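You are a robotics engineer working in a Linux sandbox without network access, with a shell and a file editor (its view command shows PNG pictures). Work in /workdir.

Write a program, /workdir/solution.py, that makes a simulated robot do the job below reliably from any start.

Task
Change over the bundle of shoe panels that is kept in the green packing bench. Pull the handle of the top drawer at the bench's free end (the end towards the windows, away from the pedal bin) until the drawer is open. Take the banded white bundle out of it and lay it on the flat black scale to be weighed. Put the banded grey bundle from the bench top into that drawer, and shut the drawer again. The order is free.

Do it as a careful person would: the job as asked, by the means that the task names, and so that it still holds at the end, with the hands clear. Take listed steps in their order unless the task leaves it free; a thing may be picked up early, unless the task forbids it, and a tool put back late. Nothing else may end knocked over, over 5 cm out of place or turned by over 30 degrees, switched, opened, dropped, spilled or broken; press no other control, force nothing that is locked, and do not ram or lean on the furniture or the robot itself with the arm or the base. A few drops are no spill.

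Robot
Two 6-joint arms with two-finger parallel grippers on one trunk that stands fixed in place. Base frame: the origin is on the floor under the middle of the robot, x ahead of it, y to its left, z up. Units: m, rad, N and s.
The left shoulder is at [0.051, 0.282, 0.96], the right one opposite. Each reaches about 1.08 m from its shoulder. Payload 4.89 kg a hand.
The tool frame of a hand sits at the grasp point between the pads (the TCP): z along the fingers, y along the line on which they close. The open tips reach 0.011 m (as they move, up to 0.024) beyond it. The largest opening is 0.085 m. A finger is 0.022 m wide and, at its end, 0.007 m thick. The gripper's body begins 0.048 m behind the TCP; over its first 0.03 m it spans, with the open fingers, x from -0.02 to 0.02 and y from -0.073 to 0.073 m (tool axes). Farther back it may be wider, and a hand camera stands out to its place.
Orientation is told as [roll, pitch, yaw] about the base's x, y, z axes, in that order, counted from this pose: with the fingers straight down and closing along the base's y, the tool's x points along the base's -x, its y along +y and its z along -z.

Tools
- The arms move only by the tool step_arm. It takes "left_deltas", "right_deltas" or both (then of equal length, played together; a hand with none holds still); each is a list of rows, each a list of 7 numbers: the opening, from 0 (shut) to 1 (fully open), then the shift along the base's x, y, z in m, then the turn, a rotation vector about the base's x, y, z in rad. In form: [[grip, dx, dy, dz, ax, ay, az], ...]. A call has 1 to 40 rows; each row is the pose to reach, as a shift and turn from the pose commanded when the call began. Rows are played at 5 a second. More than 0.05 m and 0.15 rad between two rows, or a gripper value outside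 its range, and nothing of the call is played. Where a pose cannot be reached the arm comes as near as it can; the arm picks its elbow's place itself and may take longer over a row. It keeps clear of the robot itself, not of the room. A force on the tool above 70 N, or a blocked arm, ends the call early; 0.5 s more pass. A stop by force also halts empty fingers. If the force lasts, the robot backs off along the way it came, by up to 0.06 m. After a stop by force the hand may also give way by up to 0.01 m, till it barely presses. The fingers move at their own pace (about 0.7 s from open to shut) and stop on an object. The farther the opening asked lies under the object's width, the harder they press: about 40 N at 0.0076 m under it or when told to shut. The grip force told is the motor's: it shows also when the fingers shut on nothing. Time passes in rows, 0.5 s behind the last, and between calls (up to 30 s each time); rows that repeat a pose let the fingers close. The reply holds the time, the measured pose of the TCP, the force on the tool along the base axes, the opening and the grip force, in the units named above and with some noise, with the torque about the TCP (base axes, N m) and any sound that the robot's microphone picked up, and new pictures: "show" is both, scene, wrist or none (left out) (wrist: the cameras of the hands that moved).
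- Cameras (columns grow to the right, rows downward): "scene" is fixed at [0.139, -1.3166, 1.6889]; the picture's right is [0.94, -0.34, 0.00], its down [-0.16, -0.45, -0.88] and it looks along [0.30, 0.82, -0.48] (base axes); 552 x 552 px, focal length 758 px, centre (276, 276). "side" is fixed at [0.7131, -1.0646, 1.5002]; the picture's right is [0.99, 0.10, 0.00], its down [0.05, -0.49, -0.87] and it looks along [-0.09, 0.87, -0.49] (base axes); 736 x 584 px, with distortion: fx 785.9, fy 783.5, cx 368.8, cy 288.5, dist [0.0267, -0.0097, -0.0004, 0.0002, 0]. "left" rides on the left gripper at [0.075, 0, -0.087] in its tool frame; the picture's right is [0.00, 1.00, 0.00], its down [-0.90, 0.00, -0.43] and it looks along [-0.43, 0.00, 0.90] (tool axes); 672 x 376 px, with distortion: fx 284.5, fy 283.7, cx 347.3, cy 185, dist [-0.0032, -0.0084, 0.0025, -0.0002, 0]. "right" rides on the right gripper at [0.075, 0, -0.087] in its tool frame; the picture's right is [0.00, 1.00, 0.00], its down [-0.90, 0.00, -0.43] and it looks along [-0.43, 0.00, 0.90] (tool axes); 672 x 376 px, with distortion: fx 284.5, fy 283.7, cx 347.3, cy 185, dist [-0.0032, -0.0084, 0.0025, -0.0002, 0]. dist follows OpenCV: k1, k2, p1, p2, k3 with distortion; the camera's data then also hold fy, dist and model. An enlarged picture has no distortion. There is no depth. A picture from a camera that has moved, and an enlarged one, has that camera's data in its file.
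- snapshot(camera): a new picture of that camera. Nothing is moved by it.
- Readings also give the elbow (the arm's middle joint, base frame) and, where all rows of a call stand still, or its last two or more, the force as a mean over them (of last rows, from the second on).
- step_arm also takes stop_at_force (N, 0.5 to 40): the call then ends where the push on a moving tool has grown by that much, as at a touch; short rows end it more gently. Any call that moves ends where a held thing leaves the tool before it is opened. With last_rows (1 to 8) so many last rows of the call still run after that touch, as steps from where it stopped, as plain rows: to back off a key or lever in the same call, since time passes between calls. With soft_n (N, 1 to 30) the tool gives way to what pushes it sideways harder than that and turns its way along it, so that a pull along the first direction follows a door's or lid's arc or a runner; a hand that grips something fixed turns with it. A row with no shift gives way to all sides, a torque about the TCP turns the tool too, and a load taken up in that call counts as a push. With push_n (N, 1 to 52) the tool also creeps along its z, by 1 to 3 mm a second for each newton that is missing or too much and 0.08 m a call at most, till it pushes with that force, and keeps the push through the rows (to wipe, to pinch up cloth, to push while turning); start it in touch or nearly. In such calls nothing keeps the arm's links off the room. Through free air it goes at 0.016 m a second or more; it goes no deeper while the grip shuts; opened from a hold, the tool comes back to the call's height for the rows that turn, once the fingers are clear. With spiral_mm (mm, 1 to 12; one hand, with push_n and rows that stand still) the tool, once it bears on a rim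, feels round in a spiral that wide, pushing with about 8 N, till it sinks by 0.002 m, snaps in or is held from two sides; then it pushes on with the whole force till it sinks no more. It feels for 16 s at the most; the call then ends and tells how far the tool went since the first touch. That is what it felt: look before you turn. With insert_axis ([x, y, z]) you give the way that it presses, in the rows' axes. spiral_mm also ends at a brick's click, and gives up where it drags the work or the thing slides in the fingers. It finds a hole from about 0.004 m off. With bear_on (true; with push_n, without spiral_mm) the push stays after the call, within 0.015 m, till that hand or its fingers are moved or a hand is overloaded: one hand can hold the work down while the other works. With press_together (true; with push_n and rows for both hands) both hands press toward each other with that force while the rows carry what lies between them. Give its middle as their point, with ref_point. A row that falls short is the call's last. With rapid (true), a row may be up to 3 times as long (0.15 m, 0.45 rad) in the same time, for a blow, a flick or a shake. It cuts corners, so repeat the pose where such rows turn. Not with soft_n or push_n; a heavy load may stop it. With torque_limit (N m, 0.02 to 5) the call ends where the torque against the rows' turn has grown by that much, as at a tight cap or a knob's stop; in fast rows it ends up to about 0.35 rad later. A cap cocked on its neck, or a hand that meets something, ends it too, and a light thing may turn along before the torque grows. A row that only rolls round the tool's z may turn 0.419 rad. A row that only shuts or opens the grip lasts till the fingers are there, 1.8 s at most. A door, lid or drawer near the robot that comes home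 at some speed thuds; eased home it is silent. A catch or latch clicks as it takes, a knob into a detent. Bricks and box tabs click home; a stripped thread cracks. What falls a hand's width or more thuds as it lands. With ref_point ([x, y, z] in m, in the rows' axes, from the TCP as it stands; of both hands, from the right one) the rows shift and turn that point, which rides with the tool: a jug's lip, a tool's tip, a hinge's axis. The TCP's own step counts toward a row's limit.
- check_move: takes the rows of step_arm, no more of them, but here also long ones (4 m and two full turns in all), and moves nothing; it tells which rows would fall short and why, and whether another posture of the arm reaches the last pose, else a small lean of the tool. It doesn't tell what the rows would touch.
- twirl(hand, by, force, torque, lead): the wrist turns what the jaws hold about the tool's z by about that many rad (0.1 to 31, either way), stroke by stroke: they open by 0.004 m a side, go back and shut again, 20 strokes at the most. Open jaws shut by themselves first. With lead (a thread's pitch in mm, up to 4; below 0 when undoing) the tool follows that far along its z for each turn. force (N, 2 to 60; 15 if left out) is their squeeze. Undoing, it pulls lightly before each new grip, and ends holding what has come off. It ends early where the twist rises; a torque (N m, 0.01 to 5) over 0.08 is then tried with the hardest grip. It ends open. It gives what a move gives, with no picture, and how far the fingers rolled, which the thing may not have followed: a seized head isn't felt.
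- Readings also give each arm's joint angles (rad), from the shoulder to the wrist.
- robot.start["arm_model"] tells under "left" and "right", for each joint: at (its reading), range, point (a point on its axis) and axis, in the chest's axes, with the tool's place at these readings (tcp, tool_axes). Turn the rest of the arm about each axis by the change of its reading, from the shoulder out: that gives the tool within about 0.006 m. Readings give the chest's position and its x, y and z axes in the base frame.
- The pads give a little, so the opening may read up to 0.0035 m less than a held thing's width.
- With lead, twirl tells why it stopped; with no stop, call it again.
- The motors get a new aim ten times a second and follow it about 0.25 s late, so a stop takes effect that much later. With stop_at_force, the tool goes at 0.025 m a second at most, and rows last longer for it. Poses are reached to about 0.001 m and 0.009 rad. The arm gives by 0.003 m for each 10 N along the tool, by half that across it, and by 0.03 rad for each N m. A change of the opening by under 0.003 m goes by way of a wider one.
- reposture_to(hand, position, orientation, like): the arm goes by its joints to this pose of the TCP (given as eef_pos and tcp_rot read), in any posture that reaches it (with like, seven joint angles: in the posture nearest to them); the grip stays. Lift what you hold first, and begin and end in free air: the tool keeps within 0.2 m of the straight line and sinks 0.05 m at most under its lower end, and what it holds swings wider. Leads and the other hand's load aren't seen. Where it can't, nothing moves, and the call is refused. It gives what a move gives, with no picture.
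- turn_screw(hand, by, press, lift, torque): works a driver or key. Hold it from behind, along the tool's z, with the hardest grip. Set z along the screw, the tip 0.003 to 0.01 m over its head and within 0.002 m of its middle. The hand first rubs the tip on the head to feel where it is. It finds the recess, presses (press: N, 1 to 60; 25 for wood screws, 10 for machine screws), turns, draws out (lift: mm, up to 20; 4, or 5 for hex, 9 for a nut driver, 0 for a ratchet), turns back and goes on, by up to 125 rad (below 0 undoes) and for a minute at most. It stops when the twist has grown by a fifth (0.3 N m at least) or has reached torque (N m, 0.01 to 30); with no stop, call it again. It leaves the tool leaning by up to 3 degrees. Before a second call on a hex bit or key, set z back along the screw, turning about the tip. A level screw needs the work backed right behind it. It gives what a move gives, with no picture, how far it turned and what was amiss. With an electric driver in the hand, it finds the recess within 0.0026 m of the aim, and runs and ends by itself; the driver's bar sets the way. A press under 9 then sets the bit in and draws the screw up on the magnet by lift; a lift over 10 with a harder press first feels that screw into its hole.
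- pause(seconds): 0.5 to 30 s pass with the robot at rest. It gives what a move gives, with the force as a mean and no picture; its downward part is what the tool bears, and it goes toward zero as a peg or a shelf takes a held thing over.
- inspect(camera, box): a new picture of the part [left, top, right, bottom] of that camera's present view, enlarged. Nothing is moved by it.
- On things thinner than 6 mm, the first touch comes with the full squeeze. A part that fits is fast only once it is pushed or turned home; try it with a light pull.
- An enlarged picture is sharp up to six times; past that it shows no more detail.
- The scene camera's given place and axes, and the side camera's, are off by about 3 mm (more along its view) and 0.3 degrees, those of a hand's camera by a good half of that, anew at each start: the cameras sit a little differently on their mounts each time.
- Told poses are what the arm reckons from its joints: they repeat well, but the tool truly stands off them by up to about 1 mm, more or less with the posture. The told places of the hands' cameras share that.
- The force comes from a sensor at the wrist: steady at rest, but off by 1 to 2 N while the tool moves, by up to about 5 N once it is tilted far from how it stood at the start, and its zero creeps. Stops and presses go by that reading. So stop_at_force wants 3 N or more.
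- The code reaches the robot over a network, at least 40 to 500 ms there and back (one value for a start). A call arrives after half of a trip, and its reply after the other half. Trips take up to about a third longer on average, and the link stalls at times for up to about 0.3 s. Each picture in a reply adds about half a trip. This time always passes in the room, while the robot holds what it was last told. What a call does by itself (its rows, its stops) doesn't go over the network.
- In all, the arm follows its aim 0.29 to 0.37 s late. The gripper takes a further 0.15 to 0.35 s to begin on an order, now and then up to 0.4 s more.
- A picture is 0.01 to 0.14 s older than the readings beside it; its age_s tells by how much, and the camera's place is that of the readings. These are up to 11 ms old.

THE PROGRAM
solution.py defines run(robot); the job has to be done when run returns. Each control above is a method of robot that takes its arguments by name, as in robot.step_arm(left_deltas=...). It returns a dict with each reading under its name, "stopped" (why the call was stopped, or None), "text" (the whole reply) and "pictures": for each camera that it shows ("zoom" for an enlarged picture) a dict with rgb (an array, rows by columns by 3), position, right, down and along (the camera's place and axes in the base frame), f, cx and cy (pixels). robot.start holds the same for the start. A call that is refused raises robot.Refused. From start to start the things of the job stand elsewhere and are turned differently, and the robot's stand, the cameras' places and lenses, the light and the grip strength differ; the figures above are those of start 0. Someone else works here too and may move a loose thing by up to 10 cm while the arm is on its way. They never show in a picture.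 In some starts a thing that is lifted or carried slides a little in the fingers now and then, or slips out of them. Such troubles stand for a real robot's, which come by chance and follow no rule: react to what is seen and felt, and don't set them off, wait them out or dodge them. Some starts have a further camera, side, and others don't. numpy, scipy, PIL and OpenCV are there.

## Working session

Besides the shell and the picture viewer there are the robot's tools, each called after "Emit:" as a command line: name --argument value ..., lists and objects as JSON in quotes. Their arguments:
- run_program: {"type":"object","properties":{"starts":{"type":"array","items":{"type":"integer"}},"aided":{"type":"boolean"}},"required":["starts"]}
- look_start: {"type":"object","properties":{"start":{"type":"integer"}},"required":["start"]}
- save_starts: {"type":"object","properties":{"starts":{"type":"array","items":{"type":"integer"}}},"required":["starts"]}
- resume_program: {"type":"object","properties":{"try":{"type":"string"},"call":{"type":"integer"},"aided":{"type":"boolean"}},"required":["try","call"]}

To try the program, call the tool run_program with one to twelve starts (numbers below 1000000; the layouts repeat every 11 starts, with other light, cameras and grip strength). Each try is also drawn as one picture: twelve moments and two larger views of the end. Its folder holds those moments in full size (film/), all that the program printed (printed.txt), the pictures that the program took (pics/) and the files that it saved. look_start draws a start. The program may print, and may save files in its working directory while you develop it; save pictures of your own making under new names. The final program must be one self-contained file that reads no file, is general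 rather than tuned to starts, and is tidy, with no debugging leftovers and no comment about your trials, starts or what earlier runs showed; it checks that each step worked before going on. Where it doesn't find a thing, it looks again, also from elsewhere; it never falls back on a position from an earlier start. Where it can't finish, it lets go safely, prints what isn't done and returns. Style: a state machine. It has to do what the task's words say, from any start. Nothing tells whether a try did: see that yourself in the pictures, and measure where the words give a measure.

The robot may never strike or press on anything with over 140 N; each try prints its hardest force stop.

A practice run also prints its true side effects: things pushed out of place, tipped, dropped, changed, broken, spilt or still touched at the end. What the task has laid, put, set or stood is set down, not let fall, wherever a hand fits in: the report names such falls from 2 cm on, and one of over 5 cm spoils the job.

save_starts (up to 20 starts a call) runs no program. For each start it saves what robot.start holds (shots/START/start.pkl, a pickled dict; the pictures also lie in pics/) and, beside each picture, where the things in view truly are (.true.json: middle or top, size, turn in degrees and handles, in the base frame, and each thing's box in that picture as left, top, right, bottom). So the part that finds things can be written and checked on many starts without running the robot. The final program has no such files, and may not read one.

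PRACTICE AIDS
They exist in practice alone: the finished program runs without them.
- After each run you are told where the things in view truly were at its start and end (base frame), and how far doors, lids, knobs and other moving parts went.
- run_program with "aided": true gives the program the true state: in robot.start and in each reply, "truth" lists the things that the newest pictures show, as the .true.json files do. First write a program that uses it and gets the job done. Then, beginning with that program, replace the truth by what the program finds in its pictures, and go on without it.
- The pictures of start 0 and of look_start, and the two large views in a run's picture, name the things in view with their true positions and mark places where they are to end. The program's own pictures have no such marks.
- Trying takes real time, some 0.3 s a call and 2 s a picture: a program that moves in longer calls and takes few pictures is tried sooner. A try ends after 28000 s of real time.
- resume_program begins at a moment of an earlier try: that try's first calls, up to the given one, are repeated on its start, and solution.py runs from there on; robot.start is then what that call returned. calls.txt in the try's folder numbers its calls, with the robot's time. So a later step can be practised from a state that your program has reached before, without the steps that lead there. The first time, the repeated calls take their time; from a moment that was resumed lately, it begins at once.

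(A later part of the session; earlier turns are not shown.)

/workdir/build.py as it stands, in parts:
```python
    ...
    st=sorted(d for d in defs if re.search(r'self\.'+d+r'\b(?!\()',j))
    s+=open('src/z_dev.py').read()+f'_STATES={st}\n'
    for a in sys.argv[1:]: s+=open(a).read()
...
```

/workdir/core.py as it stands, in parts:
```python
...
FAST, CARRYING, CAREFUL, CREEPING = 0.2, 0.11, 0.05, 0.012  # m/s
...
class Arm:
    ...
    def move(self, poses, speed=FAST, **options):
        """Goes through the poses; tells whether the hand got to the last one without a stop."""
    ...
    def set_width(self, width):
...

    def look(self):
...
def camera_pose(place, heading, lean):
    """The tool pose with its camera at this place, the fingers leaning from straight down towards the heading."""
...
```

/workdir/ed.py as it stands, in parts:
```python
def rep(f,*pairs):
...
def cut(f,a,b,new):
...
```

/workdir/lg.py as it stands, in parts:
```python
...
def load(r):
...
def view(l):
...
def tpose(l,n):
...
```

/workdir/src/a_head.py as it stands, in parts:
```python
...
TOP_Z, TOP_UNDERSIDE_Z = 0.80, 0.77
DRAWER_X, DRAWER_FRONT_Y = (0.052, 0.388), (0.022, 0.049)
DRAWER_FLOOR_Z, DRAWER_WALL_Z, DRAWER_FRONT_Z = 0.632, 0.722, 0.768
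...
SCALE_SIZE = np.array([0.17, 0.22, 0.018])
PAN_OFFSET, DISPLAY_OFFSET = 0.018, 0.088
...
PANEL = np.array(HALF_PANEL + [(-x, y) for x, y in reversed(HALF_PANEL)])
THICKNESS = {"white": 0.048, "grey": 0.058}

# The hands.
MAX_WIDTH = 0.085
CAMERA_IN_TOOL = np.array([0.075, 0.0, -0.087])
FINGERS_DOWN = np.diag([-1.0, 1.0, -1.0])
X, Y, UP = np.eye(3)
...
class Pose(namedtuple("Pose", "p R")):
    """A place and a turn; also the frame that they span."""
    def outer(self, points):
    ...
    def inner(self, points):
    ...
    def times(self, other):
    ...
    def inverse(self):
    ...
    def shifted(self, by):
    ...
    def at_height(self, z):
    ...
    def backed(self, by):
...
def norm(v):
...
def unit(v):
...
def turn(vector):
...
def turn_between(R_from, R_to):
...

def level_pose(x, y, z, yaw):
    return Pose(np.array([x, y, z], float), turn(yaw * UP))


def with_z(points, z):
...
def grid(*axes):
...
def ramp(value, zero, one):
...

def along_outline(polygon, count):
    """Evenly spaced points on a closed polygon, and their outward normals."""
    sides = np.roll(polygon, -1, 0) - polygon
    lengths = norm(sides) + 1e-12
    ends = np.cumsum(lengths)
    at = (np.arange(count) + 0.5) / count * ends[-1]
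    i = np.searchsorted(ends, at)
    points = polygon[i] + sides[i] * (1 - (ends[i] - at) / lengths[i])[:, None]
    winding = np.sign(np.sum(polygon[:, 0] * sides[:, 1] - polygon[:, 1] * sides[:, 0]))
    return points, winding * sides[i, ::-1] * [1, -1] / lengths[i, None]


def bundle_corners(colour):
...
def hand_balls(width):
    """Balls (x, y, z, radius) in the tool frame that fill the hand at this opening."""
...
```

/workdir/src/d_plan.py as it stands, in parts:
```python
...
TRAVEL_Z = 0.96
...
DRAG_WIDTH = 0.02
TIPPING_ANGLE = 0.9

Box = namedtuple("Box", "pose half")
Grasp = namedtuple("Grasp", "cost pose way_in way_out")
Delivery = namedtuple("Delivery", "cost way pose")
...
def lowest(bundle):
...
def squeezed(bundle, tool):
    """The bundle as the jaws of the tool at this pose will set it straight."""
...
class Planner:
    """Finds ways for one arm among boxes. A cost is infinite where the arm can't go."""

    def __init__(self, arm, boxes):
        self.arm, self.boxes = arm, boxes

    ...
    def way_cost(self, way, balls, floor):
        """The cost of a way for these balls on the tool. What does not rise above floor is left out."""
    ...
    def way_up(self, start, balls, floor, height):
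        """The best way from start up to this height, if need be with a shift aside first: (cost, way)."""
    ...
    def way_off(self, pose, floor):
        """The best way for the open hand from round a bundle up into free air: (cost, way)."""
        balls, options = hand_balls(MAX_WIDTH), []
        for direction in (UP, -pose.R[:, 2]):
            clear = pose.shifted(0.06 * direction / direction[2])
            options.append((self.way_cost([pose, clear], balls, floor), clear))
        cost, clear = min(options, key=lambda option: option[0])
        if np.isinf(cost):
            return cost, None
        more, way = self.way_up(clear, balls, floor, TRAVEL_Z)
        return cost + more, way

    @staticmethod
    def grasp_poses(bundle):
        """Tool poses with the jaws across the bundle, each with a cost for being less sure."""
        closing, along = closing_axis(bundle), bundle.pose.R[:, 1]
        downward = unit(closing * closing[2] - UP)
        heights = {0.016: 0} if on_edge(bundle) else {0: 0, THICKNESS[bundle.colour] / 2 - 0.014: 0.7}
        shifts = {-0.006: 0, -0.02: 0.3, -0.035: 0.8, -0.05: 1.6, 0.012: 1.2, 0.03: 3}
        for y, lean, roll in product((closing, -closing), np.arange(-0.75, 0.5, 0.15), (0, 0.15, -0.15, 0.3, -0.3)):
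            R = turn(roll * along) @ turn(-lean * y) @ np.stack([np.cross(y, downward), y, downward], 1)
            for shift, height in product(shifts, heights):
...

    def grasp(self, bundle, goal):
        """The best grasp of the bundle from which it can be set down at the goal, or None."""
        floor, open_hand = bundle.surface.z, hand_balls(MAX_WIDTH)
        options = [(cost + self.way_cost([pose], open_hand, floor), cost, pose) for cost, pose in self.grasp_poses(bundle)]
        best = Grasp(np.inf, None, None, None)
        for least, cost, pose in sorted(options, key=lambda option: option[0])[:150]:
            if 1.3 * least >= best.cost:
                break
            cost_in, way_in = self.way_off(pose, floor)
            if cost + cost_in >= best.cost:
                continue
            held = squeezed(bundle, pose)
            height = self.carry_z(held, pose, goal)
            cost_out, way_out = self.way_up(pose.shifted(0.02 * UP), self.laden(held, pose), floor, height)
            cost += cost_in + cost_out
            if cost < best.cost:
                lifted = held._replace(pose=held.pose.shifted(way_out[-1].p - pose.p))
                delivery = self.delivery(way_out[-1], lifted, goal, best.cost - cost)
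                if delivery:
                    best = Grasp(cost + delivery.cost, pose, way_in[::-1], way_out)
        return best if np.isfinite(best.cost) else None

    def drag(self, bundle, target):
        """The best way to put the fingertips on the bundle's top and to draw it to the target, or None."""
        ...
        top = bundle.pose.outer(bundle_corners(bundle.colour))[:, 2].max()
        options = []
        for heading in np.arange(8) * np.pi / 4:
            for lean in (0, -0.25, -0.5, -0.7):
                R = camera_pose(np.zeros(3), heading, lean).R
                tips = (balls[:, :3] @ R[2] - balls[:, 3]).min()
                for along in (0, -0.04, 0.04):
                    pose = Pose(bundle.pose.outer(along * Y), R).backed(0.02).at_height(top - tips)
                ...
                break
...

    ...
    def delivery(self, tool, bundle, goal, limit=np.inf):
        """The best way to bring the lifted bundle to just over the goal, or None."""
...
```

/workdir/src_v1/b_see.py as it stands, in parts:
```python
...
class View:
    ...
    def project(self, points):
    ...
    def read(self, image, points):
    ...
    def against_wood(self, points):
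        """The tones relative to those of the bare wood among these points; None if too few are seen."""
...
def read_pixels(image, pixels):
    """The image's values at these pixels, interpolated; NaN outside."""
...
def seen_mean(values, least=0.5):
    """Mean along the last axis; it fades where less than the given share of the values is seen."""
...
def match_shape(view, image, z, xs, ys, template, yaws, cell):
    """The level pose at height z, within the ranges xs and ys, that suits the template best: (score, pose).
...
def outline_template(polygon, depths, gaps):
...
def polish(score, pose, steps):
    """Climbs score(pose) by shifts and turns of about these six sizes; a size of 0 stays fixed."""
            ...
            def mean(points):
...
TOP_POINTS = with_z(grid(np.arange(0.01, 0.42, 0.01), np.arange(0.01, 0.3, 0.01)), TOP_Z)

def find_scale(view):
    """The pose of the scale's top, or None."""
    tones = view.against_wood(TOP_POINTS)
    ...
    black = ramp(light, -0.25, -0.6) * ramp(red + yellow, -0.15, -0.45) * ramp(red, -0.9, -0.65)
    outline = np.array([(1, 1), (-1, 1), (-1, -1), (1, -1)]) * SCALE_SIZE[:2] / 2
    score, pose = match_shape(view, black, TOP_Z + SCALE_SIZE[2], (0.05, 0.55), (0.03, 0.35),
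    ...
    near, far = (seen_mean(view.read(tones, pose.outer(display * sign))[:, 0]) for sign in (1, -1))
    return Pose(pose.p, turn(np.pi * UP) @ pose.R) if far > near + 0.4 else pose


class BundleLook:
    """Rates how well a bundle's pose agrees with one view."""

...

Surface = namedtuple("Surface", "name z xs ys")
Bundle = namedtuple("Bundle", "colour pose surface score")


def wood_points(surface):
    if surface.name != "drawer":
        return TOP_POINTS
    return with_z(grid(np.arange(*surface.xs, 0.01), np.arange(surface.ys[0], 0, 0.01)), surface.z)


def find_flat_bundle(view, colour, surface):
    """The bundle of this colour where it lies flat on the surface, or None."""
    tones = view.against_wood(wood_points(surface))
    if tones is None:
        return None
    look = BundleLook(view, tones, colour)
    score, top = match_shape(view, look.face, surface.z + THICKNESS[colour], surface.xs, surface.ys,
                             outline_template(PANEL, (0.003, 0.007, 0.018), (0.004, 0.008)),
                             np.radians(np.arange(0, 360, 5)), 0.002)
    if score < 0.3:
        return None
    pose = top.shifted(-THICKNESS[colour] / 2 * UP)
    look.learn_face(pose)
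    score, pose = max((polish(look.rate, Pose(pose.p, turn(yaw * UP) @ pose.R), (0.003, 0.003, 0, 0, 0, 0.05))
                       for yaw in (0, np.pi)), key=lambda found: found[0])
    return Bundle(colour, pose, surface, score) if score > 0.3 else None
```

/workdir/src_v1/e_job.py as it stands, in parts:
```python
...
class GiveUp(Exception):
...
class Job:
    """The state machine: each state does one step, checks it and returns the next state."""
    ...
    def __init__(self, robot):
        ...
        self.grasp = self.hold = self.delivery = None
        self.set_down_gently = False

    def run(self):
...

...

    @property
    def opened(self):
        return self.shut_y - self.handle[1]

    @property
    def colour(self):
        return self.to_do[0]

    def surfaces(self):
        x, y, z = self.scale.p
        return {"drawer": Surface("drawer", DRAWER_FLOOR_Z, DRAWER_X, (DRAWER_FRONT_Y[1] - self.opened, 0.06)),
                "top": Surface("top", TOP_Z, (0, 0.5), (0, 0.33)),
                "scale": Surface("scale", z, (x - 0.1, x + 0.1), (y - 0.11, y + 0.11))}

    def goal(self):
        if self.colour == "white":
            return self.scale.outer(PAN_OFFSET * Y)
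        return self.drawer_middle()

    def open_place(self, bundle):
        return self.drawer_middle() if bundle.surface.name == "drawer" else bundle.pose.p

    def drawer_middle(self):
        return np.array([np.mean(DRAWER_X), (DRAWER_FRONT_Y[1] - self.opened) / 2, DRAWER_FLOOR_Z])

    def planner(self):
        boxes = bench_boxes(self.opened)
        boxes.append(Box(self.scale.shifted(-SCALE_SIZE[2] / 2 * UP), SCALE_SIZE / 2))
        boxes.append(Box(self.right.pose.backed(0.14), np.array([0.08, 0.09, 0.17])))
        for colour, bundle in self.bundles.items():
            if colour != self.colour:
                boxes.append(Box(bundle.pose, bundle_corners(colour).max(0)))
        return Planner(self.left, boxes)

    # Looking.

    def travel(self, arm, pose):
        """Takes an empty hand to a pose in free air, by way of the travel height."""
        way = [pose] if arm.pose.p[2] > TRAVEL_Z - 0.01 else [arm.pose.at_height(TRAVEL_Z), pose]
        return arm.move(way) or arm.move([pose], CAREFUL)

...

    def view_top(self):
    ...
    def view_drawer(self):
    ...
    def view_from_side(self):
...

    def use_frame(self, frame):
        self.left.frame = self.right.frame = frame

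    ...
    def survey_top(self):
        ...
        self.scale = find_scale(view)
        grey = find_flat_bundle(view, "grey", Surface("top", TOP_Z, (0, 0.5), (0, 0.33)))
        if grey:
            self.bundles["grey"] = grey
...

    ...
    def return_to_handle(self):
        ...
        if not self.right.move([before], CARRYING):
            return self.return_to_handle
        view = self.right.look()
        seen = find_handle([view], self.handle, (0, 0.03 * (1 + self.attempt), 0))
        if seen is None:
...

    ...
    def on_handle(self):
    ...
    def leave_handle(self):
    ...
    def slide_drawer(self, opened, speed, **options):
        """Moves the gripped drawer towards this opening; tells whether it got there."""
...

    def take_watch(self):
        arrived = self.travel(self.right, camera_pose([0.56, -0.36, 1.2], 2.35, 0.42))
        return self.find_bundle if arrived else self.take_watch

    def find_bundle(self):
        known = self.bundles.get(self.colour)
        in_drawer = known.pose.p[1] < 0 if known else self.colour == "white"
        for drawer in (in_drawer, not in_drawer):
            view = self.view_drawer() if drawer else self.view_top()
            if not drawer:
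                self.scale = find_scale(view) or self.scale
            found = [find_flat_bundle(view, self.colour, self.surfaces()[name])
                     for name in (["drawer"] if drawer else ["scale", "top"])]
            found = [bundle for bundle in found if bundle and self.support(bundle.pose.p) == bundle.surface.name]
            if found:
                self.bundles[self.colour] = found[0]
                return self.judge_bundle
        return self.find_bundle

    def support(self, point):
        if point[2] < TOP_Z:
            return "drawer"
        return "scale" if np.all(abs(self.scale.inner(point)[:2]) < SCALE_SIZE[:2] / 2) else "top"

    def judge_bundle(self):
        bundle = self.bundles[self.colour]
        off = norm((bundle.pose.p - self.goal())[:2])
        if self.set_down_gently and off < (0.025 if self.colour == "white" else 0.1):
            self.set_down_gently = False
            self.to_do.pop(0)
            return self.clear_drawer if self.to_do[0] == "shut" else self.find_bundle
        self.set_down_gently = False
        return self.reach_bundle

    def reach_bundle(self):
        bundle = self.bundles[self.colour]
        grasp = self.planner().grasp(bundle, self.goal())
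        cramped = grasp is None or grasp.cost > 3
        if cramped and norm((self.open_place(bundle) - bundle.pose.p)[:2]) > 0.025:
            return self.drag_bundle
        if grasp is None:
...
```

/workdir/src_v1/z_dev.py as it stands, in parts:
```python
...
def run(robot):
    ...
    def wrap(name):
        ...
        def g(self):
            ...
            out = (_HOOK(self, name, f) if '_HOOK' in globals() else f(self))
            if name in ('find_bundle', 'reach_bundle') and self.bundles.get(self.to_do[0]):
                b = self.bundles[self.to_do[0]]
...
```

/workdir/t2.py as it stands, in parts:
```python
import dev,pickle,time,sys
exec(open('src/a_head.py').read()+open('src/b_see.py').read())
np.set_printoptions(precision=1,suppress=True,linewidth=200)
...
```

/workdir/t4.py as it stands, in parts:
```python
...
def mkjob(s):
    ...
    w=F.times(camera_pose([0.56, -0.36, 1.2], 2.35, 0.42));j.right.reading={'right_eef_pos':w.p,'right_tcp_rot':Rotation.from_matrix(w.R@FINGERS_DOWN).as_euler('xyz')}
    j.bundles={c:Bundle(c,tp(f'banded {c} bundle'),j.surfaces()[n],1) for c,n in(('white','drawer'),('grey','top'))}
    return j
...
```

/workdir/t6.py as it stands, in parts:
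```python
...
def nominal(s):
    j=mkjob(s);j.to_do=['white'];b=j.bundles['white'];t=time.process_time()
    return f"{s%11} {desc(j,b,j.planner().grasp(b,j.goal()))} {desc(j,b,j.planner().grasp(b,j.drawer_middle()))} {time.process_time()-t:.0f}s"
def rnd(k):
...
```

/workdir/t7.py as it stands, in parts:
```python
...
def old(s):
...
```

```bash
cd /workdir; python3 - <<'E'
from ed import *
cut('src/b_see.py','class BundleLook:',None,'''Surface = namedtuple("Surface", "name z xs ys")
Bundle = namedtuple("Bundle", "colour pose surface score")


class BundleSearch:
    """Looks for one bundle on one surface in one view. A bundle has no hue; its faces are smooth and its sides streaked."""

    def __init__(self, view, tones, colour, surface):
        self.view, self.colour, self.surface, self.corners = view, colour, surface, bundle_corners(colour)
        self.light, red, yellow = tones.transpose(2, 0, 1)
        grey = np.log(np.float32(view.picture["rgb"]).mean(2) + 5)
        self.roughness = abs(cv2.GaussianBlur(grey, (0, 0), 0.7) - cv2.GaussianBlur(grey, (0, 0), 2)) + 0 * self.light
        plain = ramp(red + yellow, -0.18, -0.45) * ramp(red, -0.8, -0.6)
        self.streaks = plain * ramp(cv2.GaussianBlur(self.roughness, (0, 0), 2), 0.012, 0.028)
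        self.body = plain * ramp(self.light, -0.7, -0.45) if colour == "white" else plain
        # The drawer's shaded wood is a poor measure of brightness, but the bundles are never in there together.
        self.shade, self.leeway = (SHADE[colour] + 0.2, 0.55) if surface.name == "drawer" else (SHADE[colour], 0.27)
        self.face = self.shaded(self.shade, self.leeway)

    def shaded(self, shade, leeway):
        return self.body * ramp(abs(self.light - shade), leeway + 0.12, leeway - 0.12)

    def upper_side(self, pose):
        """The brightness and the roughness in the middle of the bundle's upper side."""
        axis = np.argmax(abs(pose.R[2]))
        patch = grid(*[np.linspace(-0.55, 0.55, 7)] * 3).reshape(-1, 3)
        patch[:, axis] = 0.9 * np.sign(pose.R[2, axis])
        values = self.view.read(np.dstack([self.light, self.roughness]), pose.outer(patch * self.corners.max(0)))
        seen = np.isfinite(values[:, 0])
        return np.median(values[seen], 0) if seen.mean() > 0.3 else (np.inf, np.nan)

    def contrast(self, image, polygon, pixel_size):
        points, normals = along_outline(polygon, 64)
        gaps = np.maximum(np.array([0.0015, 0.004]) / pixel_size, [0.8, 2.0])[:, None, None] * normals
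        inside, outside = read_pixels(image, np.stack([points - gaps, points + gaps]))
        return seen_mean((inside - outside).ravel(), 0.7)

    def rate(self, pose):
        """How well the outlines of the bundle and of its face agree with the picture at this pose."""
        pixels = self.view.project(pose.outer(self.corners))
        sight = self.view.camera.p - pose.p
        pixel_size, facing = norm(sight) / self.view.focal[0], unit(sight) @ pose.R[:, 2]
        face = np.split(pixels, 2)[0 if facing > 0 else 1]
        hull = np.float64(cv2.convexHull(np.float32(pixels))[:, 0])
        share = 0.7 * ramp(abs(pose.R[2, 2]), 0.3, 0.6)
        return share * self.contrast(self.face, face, pixel_size) + (1 - share) * self.contrast(self.body, hull, pixel_size)

    def settle(self, pose):
        """The best bundle near this pose, either way round."""
        score, pose = max((polish(self.rate, Pose(pose.p, turn(yaw * UP) @ pose.R), (0.004, 0.004, 0, 0, 0, 0.06))
                           for yaw in (0, np.pi)), key=lambda found: found[0])
        return Bundle(self.colour, pose, self.surface, score)

    def match(self, image, outline, height):
        return match_shape(self.view, image, self.surface.z + height, self.surface.xs, self.surface.ys,
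                           outline_template(outline, (0.003, 0.007, 0.018), (0.004, 0.008)),
                           np.radians(np.arange(0, 360, 5)), 0.002)

    def flat(self):
        score, top = self.match(self.face, PANEL, THICKNESS[self.colour])
        pose = top.shifted(-THICKNESS[self.colour] / 2 * UP)
        shade, roughness = self.upper_side(pose)
        if score > 0.3 and abs(shade - self.shade) < self.leeway and roughness < STREAKY:
            self.face = self.shaded(shade, 0.25)
            return self.settle(pose)
        return None

    def on_edge(self):
        score, top = self.match(self.streaks, rectangle(THICKNESS[self.colour], 0.135), 1.5 * EDGE_HEIGHT)
        if score < 0.25:
            return None
        bundle = self.settle(Pose(top.p - EDGE_HEIGHT / 2 * UP, top.R @ turn(EDGE_SLOPE * X) @ turn(np.pi / 2 * Y)))
        shade, roughness = self.upper_side(bundle.pose)
        return bundle if abs(shade + STREAK_SHADE - self.shade) < self.leeway and roughness > STREAKY else None


def find_bundle(view, colour, surface):
    """The bundle of this colour where it rests on the surface, or None."""
    floor = with_z(grid(np.arange(*surface.xs, 0.01), np.arange(surface.ys[0], 0, 0.01)), surface.z)
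    tones = view.against_wood(floor if surface.name == "drawer" else TOP_POINTS)
    if tones is None:
        return None
    search = BundleSearch(view, tones, colour, surface)
    for stance in (search.flat, search.on_edge):
        bundle = stance()
        if bundle and bundle.score > 0.33:
            return bundle
    return None
''')
rep('src/b_see.py','''def find_scale(view):
    """The pose of the scale's top, or None."""''','''def find_scale(view, before=None):
    """The pose of the scale's top, or None. Its pose before, if known, tells which way round it is."""''',
'np.array([(1, 1), (-1, 1), (-1, -1), (1, -1)]) * SCALE_SIZE[:2] / 2','rectangle(*SCALE_SIZE[:2])',
'''    return Pose(pose.p, turn(np.pi * UP) @ pose.R) if far > near + 0.4 else pose''',
'''    reverse = before.R[:, 1] @ pose.R[:, 1] < 0 if before else far > near + 0.4
    return Pose(pose.p, turn(np.pi * UP) @ pose.R) if reverse else pose''')
rep('src/a_head.py','''THICKNESS = {"white": 0.048, "grey": 0.058}
''','''THICKNESS = {"white": 0.048, "grey": 0.058}
EDGE_HEIGHT, EDGE_SLOPE = 0.034, 0.114  # of the middle line of a bundle that stands on its long edge
SHADE = {"white": 0.54, "grey": 0.0}  # a face's log brightness against the wooden top
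STREAK_SHADE, STREAKY = 0.47, 0.017  # how much darker a side is than a face; the least roughness of a side
''','def along_outline(','''def rectangle(width, length):
    return np.array([(1, 1), (-1, 1), (-1, -1), (1, -1)]) * (width / 2, length / 2)


def along_outline(''')
E
sed -i 's/find_flat_bundle/find_bundle/g' src/e_job.py; python3 build.py
cat > t8.py <<'E'
from t7 import *
TOP=Surface('top',.8,(0,.5),(0,.33));DR=Surface('drawer',.632,DRAWER_X,(-.279,.06));SC=Surface('scale',.818,(.2,.4),(.05,.27))
def test(v,l,S):
    o=[]
    for c in('white','grey'):
        for s in S:
            b=find_bundle(v,c,s);t=tpose(l,c)
            if b: o.append(f"{c[0]}/{s.name[0]}{'E' if on_edge(b) else ''} {b.score:.2f} {np.int32(1000*(b.pose.p-t.p)).tolist() if t else '?'} {(yaw(b.pose)-yaw(t)+180)%360-180 if t else ''}")
    return '; '.join(o)
if __name__=='__main__':
  for s in range(22,33):
    print(s,*[test(v,l,[TOP,SC] if k=='bench' else [DR])+' |' for k,v,l in old(s) if k in('bench','drawer')])
  for r,ii in(('006_start33',(4,5,6,7,13,15)),('006_start34',(11,12)),('006_start35',(3,9,10,12,13))):
    L=load(r)
    for i in ii: print(r,i,test(view(L[i]),L[i],[DR] if L[i]['left'][0][1]<-.05 else [TOP,SC]))
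E
time python3 t8.py
```

```text
22 g/t 0.64 [2, -1, 0] 3 | w/d 0.75 [0, -1, 0] 0; g/d 0.74 [72, -220, -167] -14 |
23 g/t 0.61 [3, 0, 0] 3 | w/d 0.63 [3, 0, 0] 1; g/d 0.59 [38, -420, -167] -86 |
24 g/t 0.76 [3, -2, 0] 2 | w/d 0.72 [0, -2, 0] 1 |
25 g/t 0.77 [0, -3, 0] 1 | w/d 0.78 [0, -3, 0] 1; g/d 0.83 [55, -138, -167] 70 |
26 g/t 0.70 [0, 1, 0] 2 | w/d 0.65 [0, 1, 0] 2 |
27 g/t 0.79 [-1, 0, 0] 2 | w/d 0.75 [0, 1, 0] 2 |
28 g/t 0.73 [-1, 3, 0] 2 | w/d 0.65 [0, 3, 0] 0; g/d 0.78 [165, -133, -167] 33 |
29 g/t 0.72 [1, 1, 0] 1 | w/d 0.74 [3, 1, 0] 2; g/d 0.73 [125, -277, -167] -110 |
30 g/t 0.69 [-1, 3, 0] 2 | w/d 0.62 [-4, 6, 0] 2; g/d 0.79 [73, -328, -167] -57 |
31 g/t 0.76 [0, 2, 0] 2 | w/d 0.75 [0, 0, 0] 0 |
32 g/t 0.76 [0, -1, 0] 2 | w/d 0.79 [-4, 0, 0] 1 |
006_start33 4 w/dE 0.77 [-1, 0, 0] 90; g/dE 0.52 [141, -260, -162] -18
006_start33 5 w/dE 0.82 [-2, -2, 0] 91; g/dE 0.50 [133, -254, -162] -14
006_start33 6 w/dE 0.76 [-1, 0, 0] 90; g/dE 0.53 [141, -260, -162] -18
006_start33 7 w/dE 0.87 [-2, -2, 0] 91; g/dE 0.52 [142, -261, -162] -18
006_start33 13 w/sE 0.51 [4, 4, 0] -87; g/t 0.66 [1, -1, 0] 3
006_start33 15 w/tE 0.53 [8, 6, -17] 93; w/sE 0.49 [5, 6, 0] -87; g/t 0.69 [2, 0, 0] 3
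006_start34 11 w/s 0.53 [8, 0, 0] 3; g/t 0.61 [4, 2, 0] 4
006_start34 12 w/s 0.58 [-1, 2, 0] 0
006_start35 3 w/d 0.79 [0, -2, 0] 1
006_start35 9 w/t 0.48 [4, 6, -17] 0; w/s 0.65 [-3, -1, 0] 1; g/t 0.78 [0, -2, 0] 3
006_start35 10 w/t 0.45 [12, 17, -17] 3; w/s 0.68 [-1, -1, 0] 0; g/t 0.79 [0, -3, 0] 2
006_start35 12 g/t 0.53 [-2, -10, 0] 0
006_start35 13 w/t 0.43 [14, 13, -17] -1; w/s 0.68 [-1, -2, 0] 0; g/t 0.74 [0, -3, 0] 3
real	0m12.459s
user	0m12.030s
sys	0m0.582s
```

```bash
cd /workdir; python3 - <<'E'
from ed import *
cut('src/e_job.py','    def take_watch(self):',None,'''    def take_watch(self):
        self.right.set_width(MAX_WIDTH)
        arrived = self.travel(self.right, camera_pose([0.56, -0.36, 1.2], 2.35, 0.55))
        return self.find_bundle if arrived else self.take_watch

    def find_bundle(self):
        known = self.bundles.get(self.colour)
        in_drawer = known.pose.p[1] < 0 if known else self.colour == "white"
        searches = [self.search_drawer, self.search_top]
        for search in searches if in_drawer else reversed(searches):
            bundle = search(self.colour)
            if bundle:
                self.bundles[self.colour] = bundle
                return self.judge_bundle
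        return self.find_bundle

    def judge_bundle(self):
        laid, self.laid = self.laid, False
        if not (laid and self.in_place(self.bundle)):
            return self.plan_grasp
        return self.find_bundle if self.finish_step() != "shut" else self.check_scale

    def plan_grasp(self):
        """A bundle that is on its edge or awkward to deliver is first laid on an open place."""
        planner, spot = self.planner(), self.open_place()
        self.grasp = None if on_edge(self.bundle) else planner.grasp(self.bundle, self.goal(self.colour))
        limit = self.grasp.cost - DETOUR_COST if self.grasp else np.inf
        if limit > 0 and (on_edge(self.bundle) or level_distance(spot, self.bundle.pose.p) > 0.025):
            self.grasp = planner.grasp(self.bundle, spot, limit) or self.grasp
        if self.grasp:
            return self.reach_bundle
        self.grasp = planner.drag(self.bundle, spot)
        return self.drag_bundle if self.grasp else self.find_bundle

    def approach(self):
        """Brings the hand over the bundle and fits the plan to a close look; tells whether the plan still holds."""
        if not (self.travel(self.left, self.grasp.way_in[0]) and self.left.move(self.grasp.way_in[1:], 0.07)):
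            self.failed_grasps.append(self.grasp.pose)
            return False
        seen = find_bundle(self.left.look(), self.colour, self.bundle.surface)
        if seen is None or not alike(seen.pose, self.bundle.pose, 0.014, 0.12):
            return False
        correction = seen.pose.times(self.bundle.pose.inverse())
        self.bundles[self.colour] = seen
        self.grasp = self.grasp._replace(pose=correction.times(self.grasp.pose),
                                         way_in=[correction.times(self.grasp.way_in[-1])],
                                         way_out=[correction.times(pose) for pose in self.grasp.way_out])
        return True

    def reach_bundle(self):
        return self.grip_bundle if self.approach() else self.withdraw

    def drag_bundle(self):
        """Draws a bundle that the jaws can't get round a little way into the open, with the fingertips on its top."""
        self.left.set_width(DRAG_WIDTH)
        if self.approach() and not self.left.move([self.grasp.pose.shifted(-0.012 * UP)], CREEPING, stop_at_force=5):
            self.left.move([self.left.pose] * 6, push_n=12)
            self.left.move([self.grasp.way_out[0].at_height(self.left.pose.p[2])], 0.025, stop_at_force=20)
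            self.left.move([self.left.pose.shifted(0.025 * UP)], CAREFUL)
        return self.withdraw

    def grip_bundle(self):
        if self.left.move(self.grasp.way_in + [self.grasp.pose], CAREFUL, stop_at_force=5):
            self.left.set_width(0)
            if self.holding():
                self.hold = self.left.pose.inverse().times(squeezed(self.bundle, self.left.pose).pose)
                return self.lift_bundle
        self.failed_grasps.append(self.grasp.pose)
        return self.withdraw

    def carry(self, way, speed, **options):
        arrived = self.left.move(way, speed, **options)
        self.bundles[self.colour] = self.bundle._replace(pose=self.left.pose.times(self.hold))
        return arrived

    def lift_bundle(self):
        self.carry(self.grasp.way_out, 0.07)
        return self.carry_bundle if self.holding() else self.withdraw

    def follow_scale(self):
        """Moves the aim along if it lies on the scale and the scale has been moved; tells whether it has."""
        if self.support(self.grasp.goal) != "scale":
            return False
        seen = find_scale(self.view_from_side(), self.scale)
        if seen is None or alike(seen, self.scale, 0.015, 0.15):
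            return False
        self.scale = seen
        self.grasp = self.grasp._replace(goal=self.goal("white"))
        return True

    def carry_bundle(self):
        self.follow_scale()
        self.delivery = self.planner().delivery(self.left.pose, self.bundle, self.grasp.goal)
        if self.delivery is None:
            raise GiveUp("there is no clear way for the %s bundle" % self.colour)
        arrived = self.carry(self.delivery.way, CARRYING)
        if not self.holding():
            return self.withdraw
        return self.set_bundle_down if arrived and not self.follow_scale() else self.carry_bundle

    def set_bundle_down(self):
        below = self.delivery.pose.shifted(-0.025 * UP)
        touched = not self.carry([below], CREEPING, stop_at_force=4)
        if self.holding() and self.left.pose.p[2] > self.delivery.pose.p[2] + 0.005:
            touched = not self.carry([below], CREEPING, stop_at_force=7)
        if not touched and self.holding():
            return self.carry_bundle
        self.laid = self.holding()
        return self.withdraw

    def withdraw(self):
        """Opens the left hand and takes it up into free air."""
        self.left.set_width(MAX_WIDTH)
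        self.hold = None
        if self.left.pose.p[2] < TRAVEL_Z - 0.01:
            floor = self.surface(self.support(self.left.pose.p)).z
            _, way = self.planner().way_off(self.left.pose, floor)
            way = way or [self.left.pose.backed(0.06)]
            if self.left.move(way[:1], CAREFUL):
                self.left.move(way[1:], CARRYING)
        return self.find_bundle

    def check_scale(self):
        white = self.search_top("white")
        if white and self.in_place(white):
            return self.return_to_handle
        self.to_do.insert(0, "white")
        self.laid = True
        return self.find_bundle

    def push_drawer(self):
        if self.slide_drawer(0.02, 0.06, soft_n=10) or self.on_handle():
            self.slide_drawer(-0.006, 0.007, stop_at_force=12)
        self.leave_handle()
        if self.opened > 0.003:
            return self.return_to_handle
        self.finish_step()
        self.right.move([self.right.pose.backed(0.045)])
        self.right.look()
        return None


def run(robot):
    job = Job(robot)
    try:
        job.run()
    except GiveUp as reason:
        print("Not done:", job.to_do, reason)
''')
cut('src/e_job.py','    def surfaces(self):','    def drawer_middle','''    @property
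    def bundle(self):
        return self.bundles[self.colour]

    def finish_step(self):
        """Ticks off the present step and tells the next."""
        self.to_do.pop(0)
        return self.to_do[0] if self.to_do else None

    def holding(self):
        return self.left.grip == 0 and 0.02 < self.left.width < 0.08

    def surface(self, name):
        if name == "drawer":
            return Surface(name, DRAWER_FLOOR_Z, DRAWER_X, (DRAWER_FRONT_Y[1] - self.opened, 0.06))
        if name == "scale":
            x, y, z = self.scale.p
            return Surface(name, z, (x - 0.1, x + 0.1), (y - 0.11, y + 0.11))
        return Surface(name, TOP_Z, (0, 0.5), (0, 0.33))

    def support(self, point):
        if point[2] < TOP_Z:
            return "drawer"
        return "scale" if np.all(abs(self.scale.inner(point)[:2]) < SCALE_SIZE[:2] / 2) else "top"

    def goal(self, colour):
        return self.scale.outer(PAN_OFFSET * Y) if colour == "white" else self.drawer_middle()

    def in_place(self, bundle):
        goal = self.goal(bundle.colour)
        return (bundle.surface.name == self.support(goal) and not on_edge(bundle)
                and level_distance(bundle.pose.p, goal) < (0.025 if bundle.colour == "white" else 0.09))

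    def open_place(self):
        """Where the present bundle has the most room on its own level."""
        if self.bundle.surface.name == "drawer" or self.colour == "grey":
            return self.drawer_middle()
        return self.goal("white")

''')
rep('src/e_job.py','''    def use_frame(self, frame):''','''    def search_drawer(self, colour):
        if any(other.surface.name == "drawer" and other.colour != colour for other in self.bundles.values()):
            return None
        return find_bundle(self.view_drawer(), colour, self.surface("drawer"))

    def search_top(self, colour):
        view = self.view_top()
        self.scale = find_scale(view, self.scale) or self.scale
        found = [find_bundle(view, colour, self.surface(name)) for name in ("scale", "top")]
        found = [bundle for bundle in found if bundle and self.support(bundle.pose.p) == bundle.surface.name]
        return max(found, key=lambda bundle: bundle.score, default=None)

    def use_frame(self, frame):''',
'''        self.set_down_gently = False
''','''        self.failed_grasps = []
        self.laid = False
''','Surface("top", TOP_Z, (0, 0.5), (0, 0.33)))\n        if grey','self.surface("top"))\n        if grey',
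'Planner(self.left, boxes)','Planner(self.left, boxes, self.failed_grasps)',
'''            return self.return_to_handle
        self.to_do.pop(0)
        return self.take_watch''','''            return self.return_to_handle
        self.finish_step()
        return self.take_watch''')
rep('src/d_plan.py','"cost pose way_in way_out")','"cost pose way_in way_out goal")','TIPPING_ANGLE = 0.9\n','TIPPING_ANGLE = 0.9\nDETOUR_COST = 2.0\n',
'''    def __init__(self, arm, boxes):
        self.arm, self.boxes = arm, boxes''','''    def __init__(self, arm, boxes, failed):
        self.arm, self.boxes, self.failed = arm, boxes, failed''',
'''    def grasp(self, bundle, goal):''','''    def grasp(self, bundle, goal, limit=np.inf):''',
'''        options = [(cost + self.way_cost([pose], open_hand, floor), cost, pose) for cost, pose in self.grasp_poses(bundle)]
        best = Grasp(np.inf, None, None, None)
''','''        options = []
        for cost, pose in self.grasp_poses(bundle):
            cost += 3 * sum(alike(pose, other, 0.012, 0.2) for other in self.failed)
            options.append((cost + self.way_cost([pose], open_hand, floor), cost, pose))
        best = Grasp(limit, None, None, None, goal)
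''','''way_in[::-1], way_out)
        return best if np.isfinite(best.cost) else None''','''way_in[::-1], way_out, goal)
        return best if best.pose else None''')
cut('src/d_plan.py','    def drag(','    @staticmethod\n    def laden','''    def drag(self, bundle, goal):
        """The best way to put the fingertips on the bundle's top and to draw it towards the goal, or None."""
        balls, floor, shift = hand_balls(DRAG_WIDTH), bundle.surface.z, 0.04 * unit((goal - bundle.pose.p) * (X + Y))
        top = 2 * bundle.pose.p[2] - lowest(bundle)
        options = []
        for heading, lean, along in product(np.arange(8) * np.pi / 4, (0, -0.25, -0.5, -0.7), (0, -0.04, 0.04)):
            R = camera_pose(np.zeros(3), heading, lean).R
            tips = (balls[:, :3] @ R[2] - balls[:, 3]).min()
            behind_middle = bundle.pose.outer(along * Y) - 0.4 * shift  # pressed further ahead, it would tip over
            pose = Pose(behind_middle, R).backed(0.02).at_height(top - tips)
            cost = 4 * lean ** 2 + 30 * abs(along) + 2 * abs(R[:, 1] @ unit(shift))
            options.append((cost + self.way_cost([pose.shifted(0.02 * UP), pose, pose.shifted(shift)], balls, floor), pose))
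        best = Grasp(np.inf, None, None, None, goal)
        for cost, pose in sorted(options, key=lambda option: option[0]):
            if cost >= best.cost:
                break
            more, way = self.way_up(pose.shifted(0.02 * UP), balls, floor, TRAVEL_Z)
            if cost + more < best.cost:
                best = Grasp(cost + more, pose, way[::-1], [pose.shifted(shift)], goal)
        return best if best.pose else None

''')
rep('src/d_plan.py','for direction in (UP, -pose.R[:, 2]):','for direction in (UP - pose.R[:, 1] * pose.R[2, 1], -pose.R[:, 2]):')
rep('src/a_head.py','def level_pose(','''def alike(pose, other, distance, angle):
    return norm(pose.p - other.p) < distance and norm(turn_between(pose.R, other.R)) < angle


def level_distance(point, other):
    return norm((point - other)[:2])


def level_pose(''')
rep('src/z_dev.py',"if name in ('find_bundle', 'reach_bundle') and","if name in ('find_bundle', 'reach_bundle') and self.to_do and")
E
cat > hook_look.py <<'E'
def _HOOK(job,name,f):
    out=f(job)
    if name in('grip_bundle','lift_bundle','carry_bundle'): job.left.look()
    return out
E
sed -i 's/j.surfaces()\[n\]/j.surface(n)/; s/j.goal()/j.goal(j.colour)/g' t4.py t5.py t6.py; python3 build.py hook_look.py; python3 t5.py | cut -c1-100; grep -n "set_width\|def return_to_handle" src/e_job.py
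```

```text
0  white 3.4s (5.1, 'lean', -0.28, 'roll', 0.3, [-0.02, 0.008], 2, 3)  grey 0.5s (0.0, 'lean', 0.0, 
1  white 26.0s (4.8, 'lean', 0.56, 'roll', 0.0, [-0.035, 0.004], 2, 3)  grey 0.6s (0.0, 'lean', 0.0,
2  white 0.9s (0.6, 'lean', -0.15, 'roll', -0.0, [-0.02, 0.004], 2, 2)  grey 0.5s (0.0, 'lean', 0.0,
3  white 4.0s (2.3, 'lean', 0.56, 'roll', 0.0, [-0.006, 0.004], 2, 2)  grey 0.4s (0.0, 'lean', 0.0, 
4  white 0.7s (0.3, 'lean', 0.3, 'roll', 0.0, [-0.006, 0.004], 2, 2)  grey 0.5s (0.0, 'lean', 0.0, '
5  white 1.6s (0.4, 'lean', 0.3, 'roll', 0.0, [-0.006, 0.004], 2, 2)  grey 0.6s (0.0, 'lean', 0.0, '
6  white 0.7s (1.3, 'lean', 0.56, 'roll', 0.0, [-0.006, 0.004], 2, 3)  grey 0.5s (0.0, 'lean', 0.0, 
7  white 0.9s (0.8, 'lean', 0.3, 'roll', 0.0, [-0.006, 0.004], 2, 2)  grey 0.4s (0.0, 'lean', 0.0, '
8  white 1.0s (0.1, 'lean', 0.15, 'roll', -0.0, [-0.006, 0.004], 2, 2)  grey 0.6s (0.0, 'lean', 0.0,
9  white 1.0s (1.4, 'lean', -0.29, 'roll', 0.15, [-0.006, 0.006], 2, 2)  grey 0.5s (0.0, 'lean', 0.0
10  white 9.0s (7.1, 'lean', 0.28, 'roll', 0.3, [-0.02, 0.008], 3, 3)  grey 0.5s (0.0, 'lean', 0.0, 
179:    def return_to_handle(self):
195:        self.right.set_width(0.03)
200:            self.right.set_width(0)
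210:        self.right.set_width(0.03)
229:        self.right.set_width(MAX_WIDTH)
282:        self.left.set_width(DRAG_WIDTH)
291:            self.left.set_width(0)
340:        self.left.set_width(MAX_WIDTH)
```

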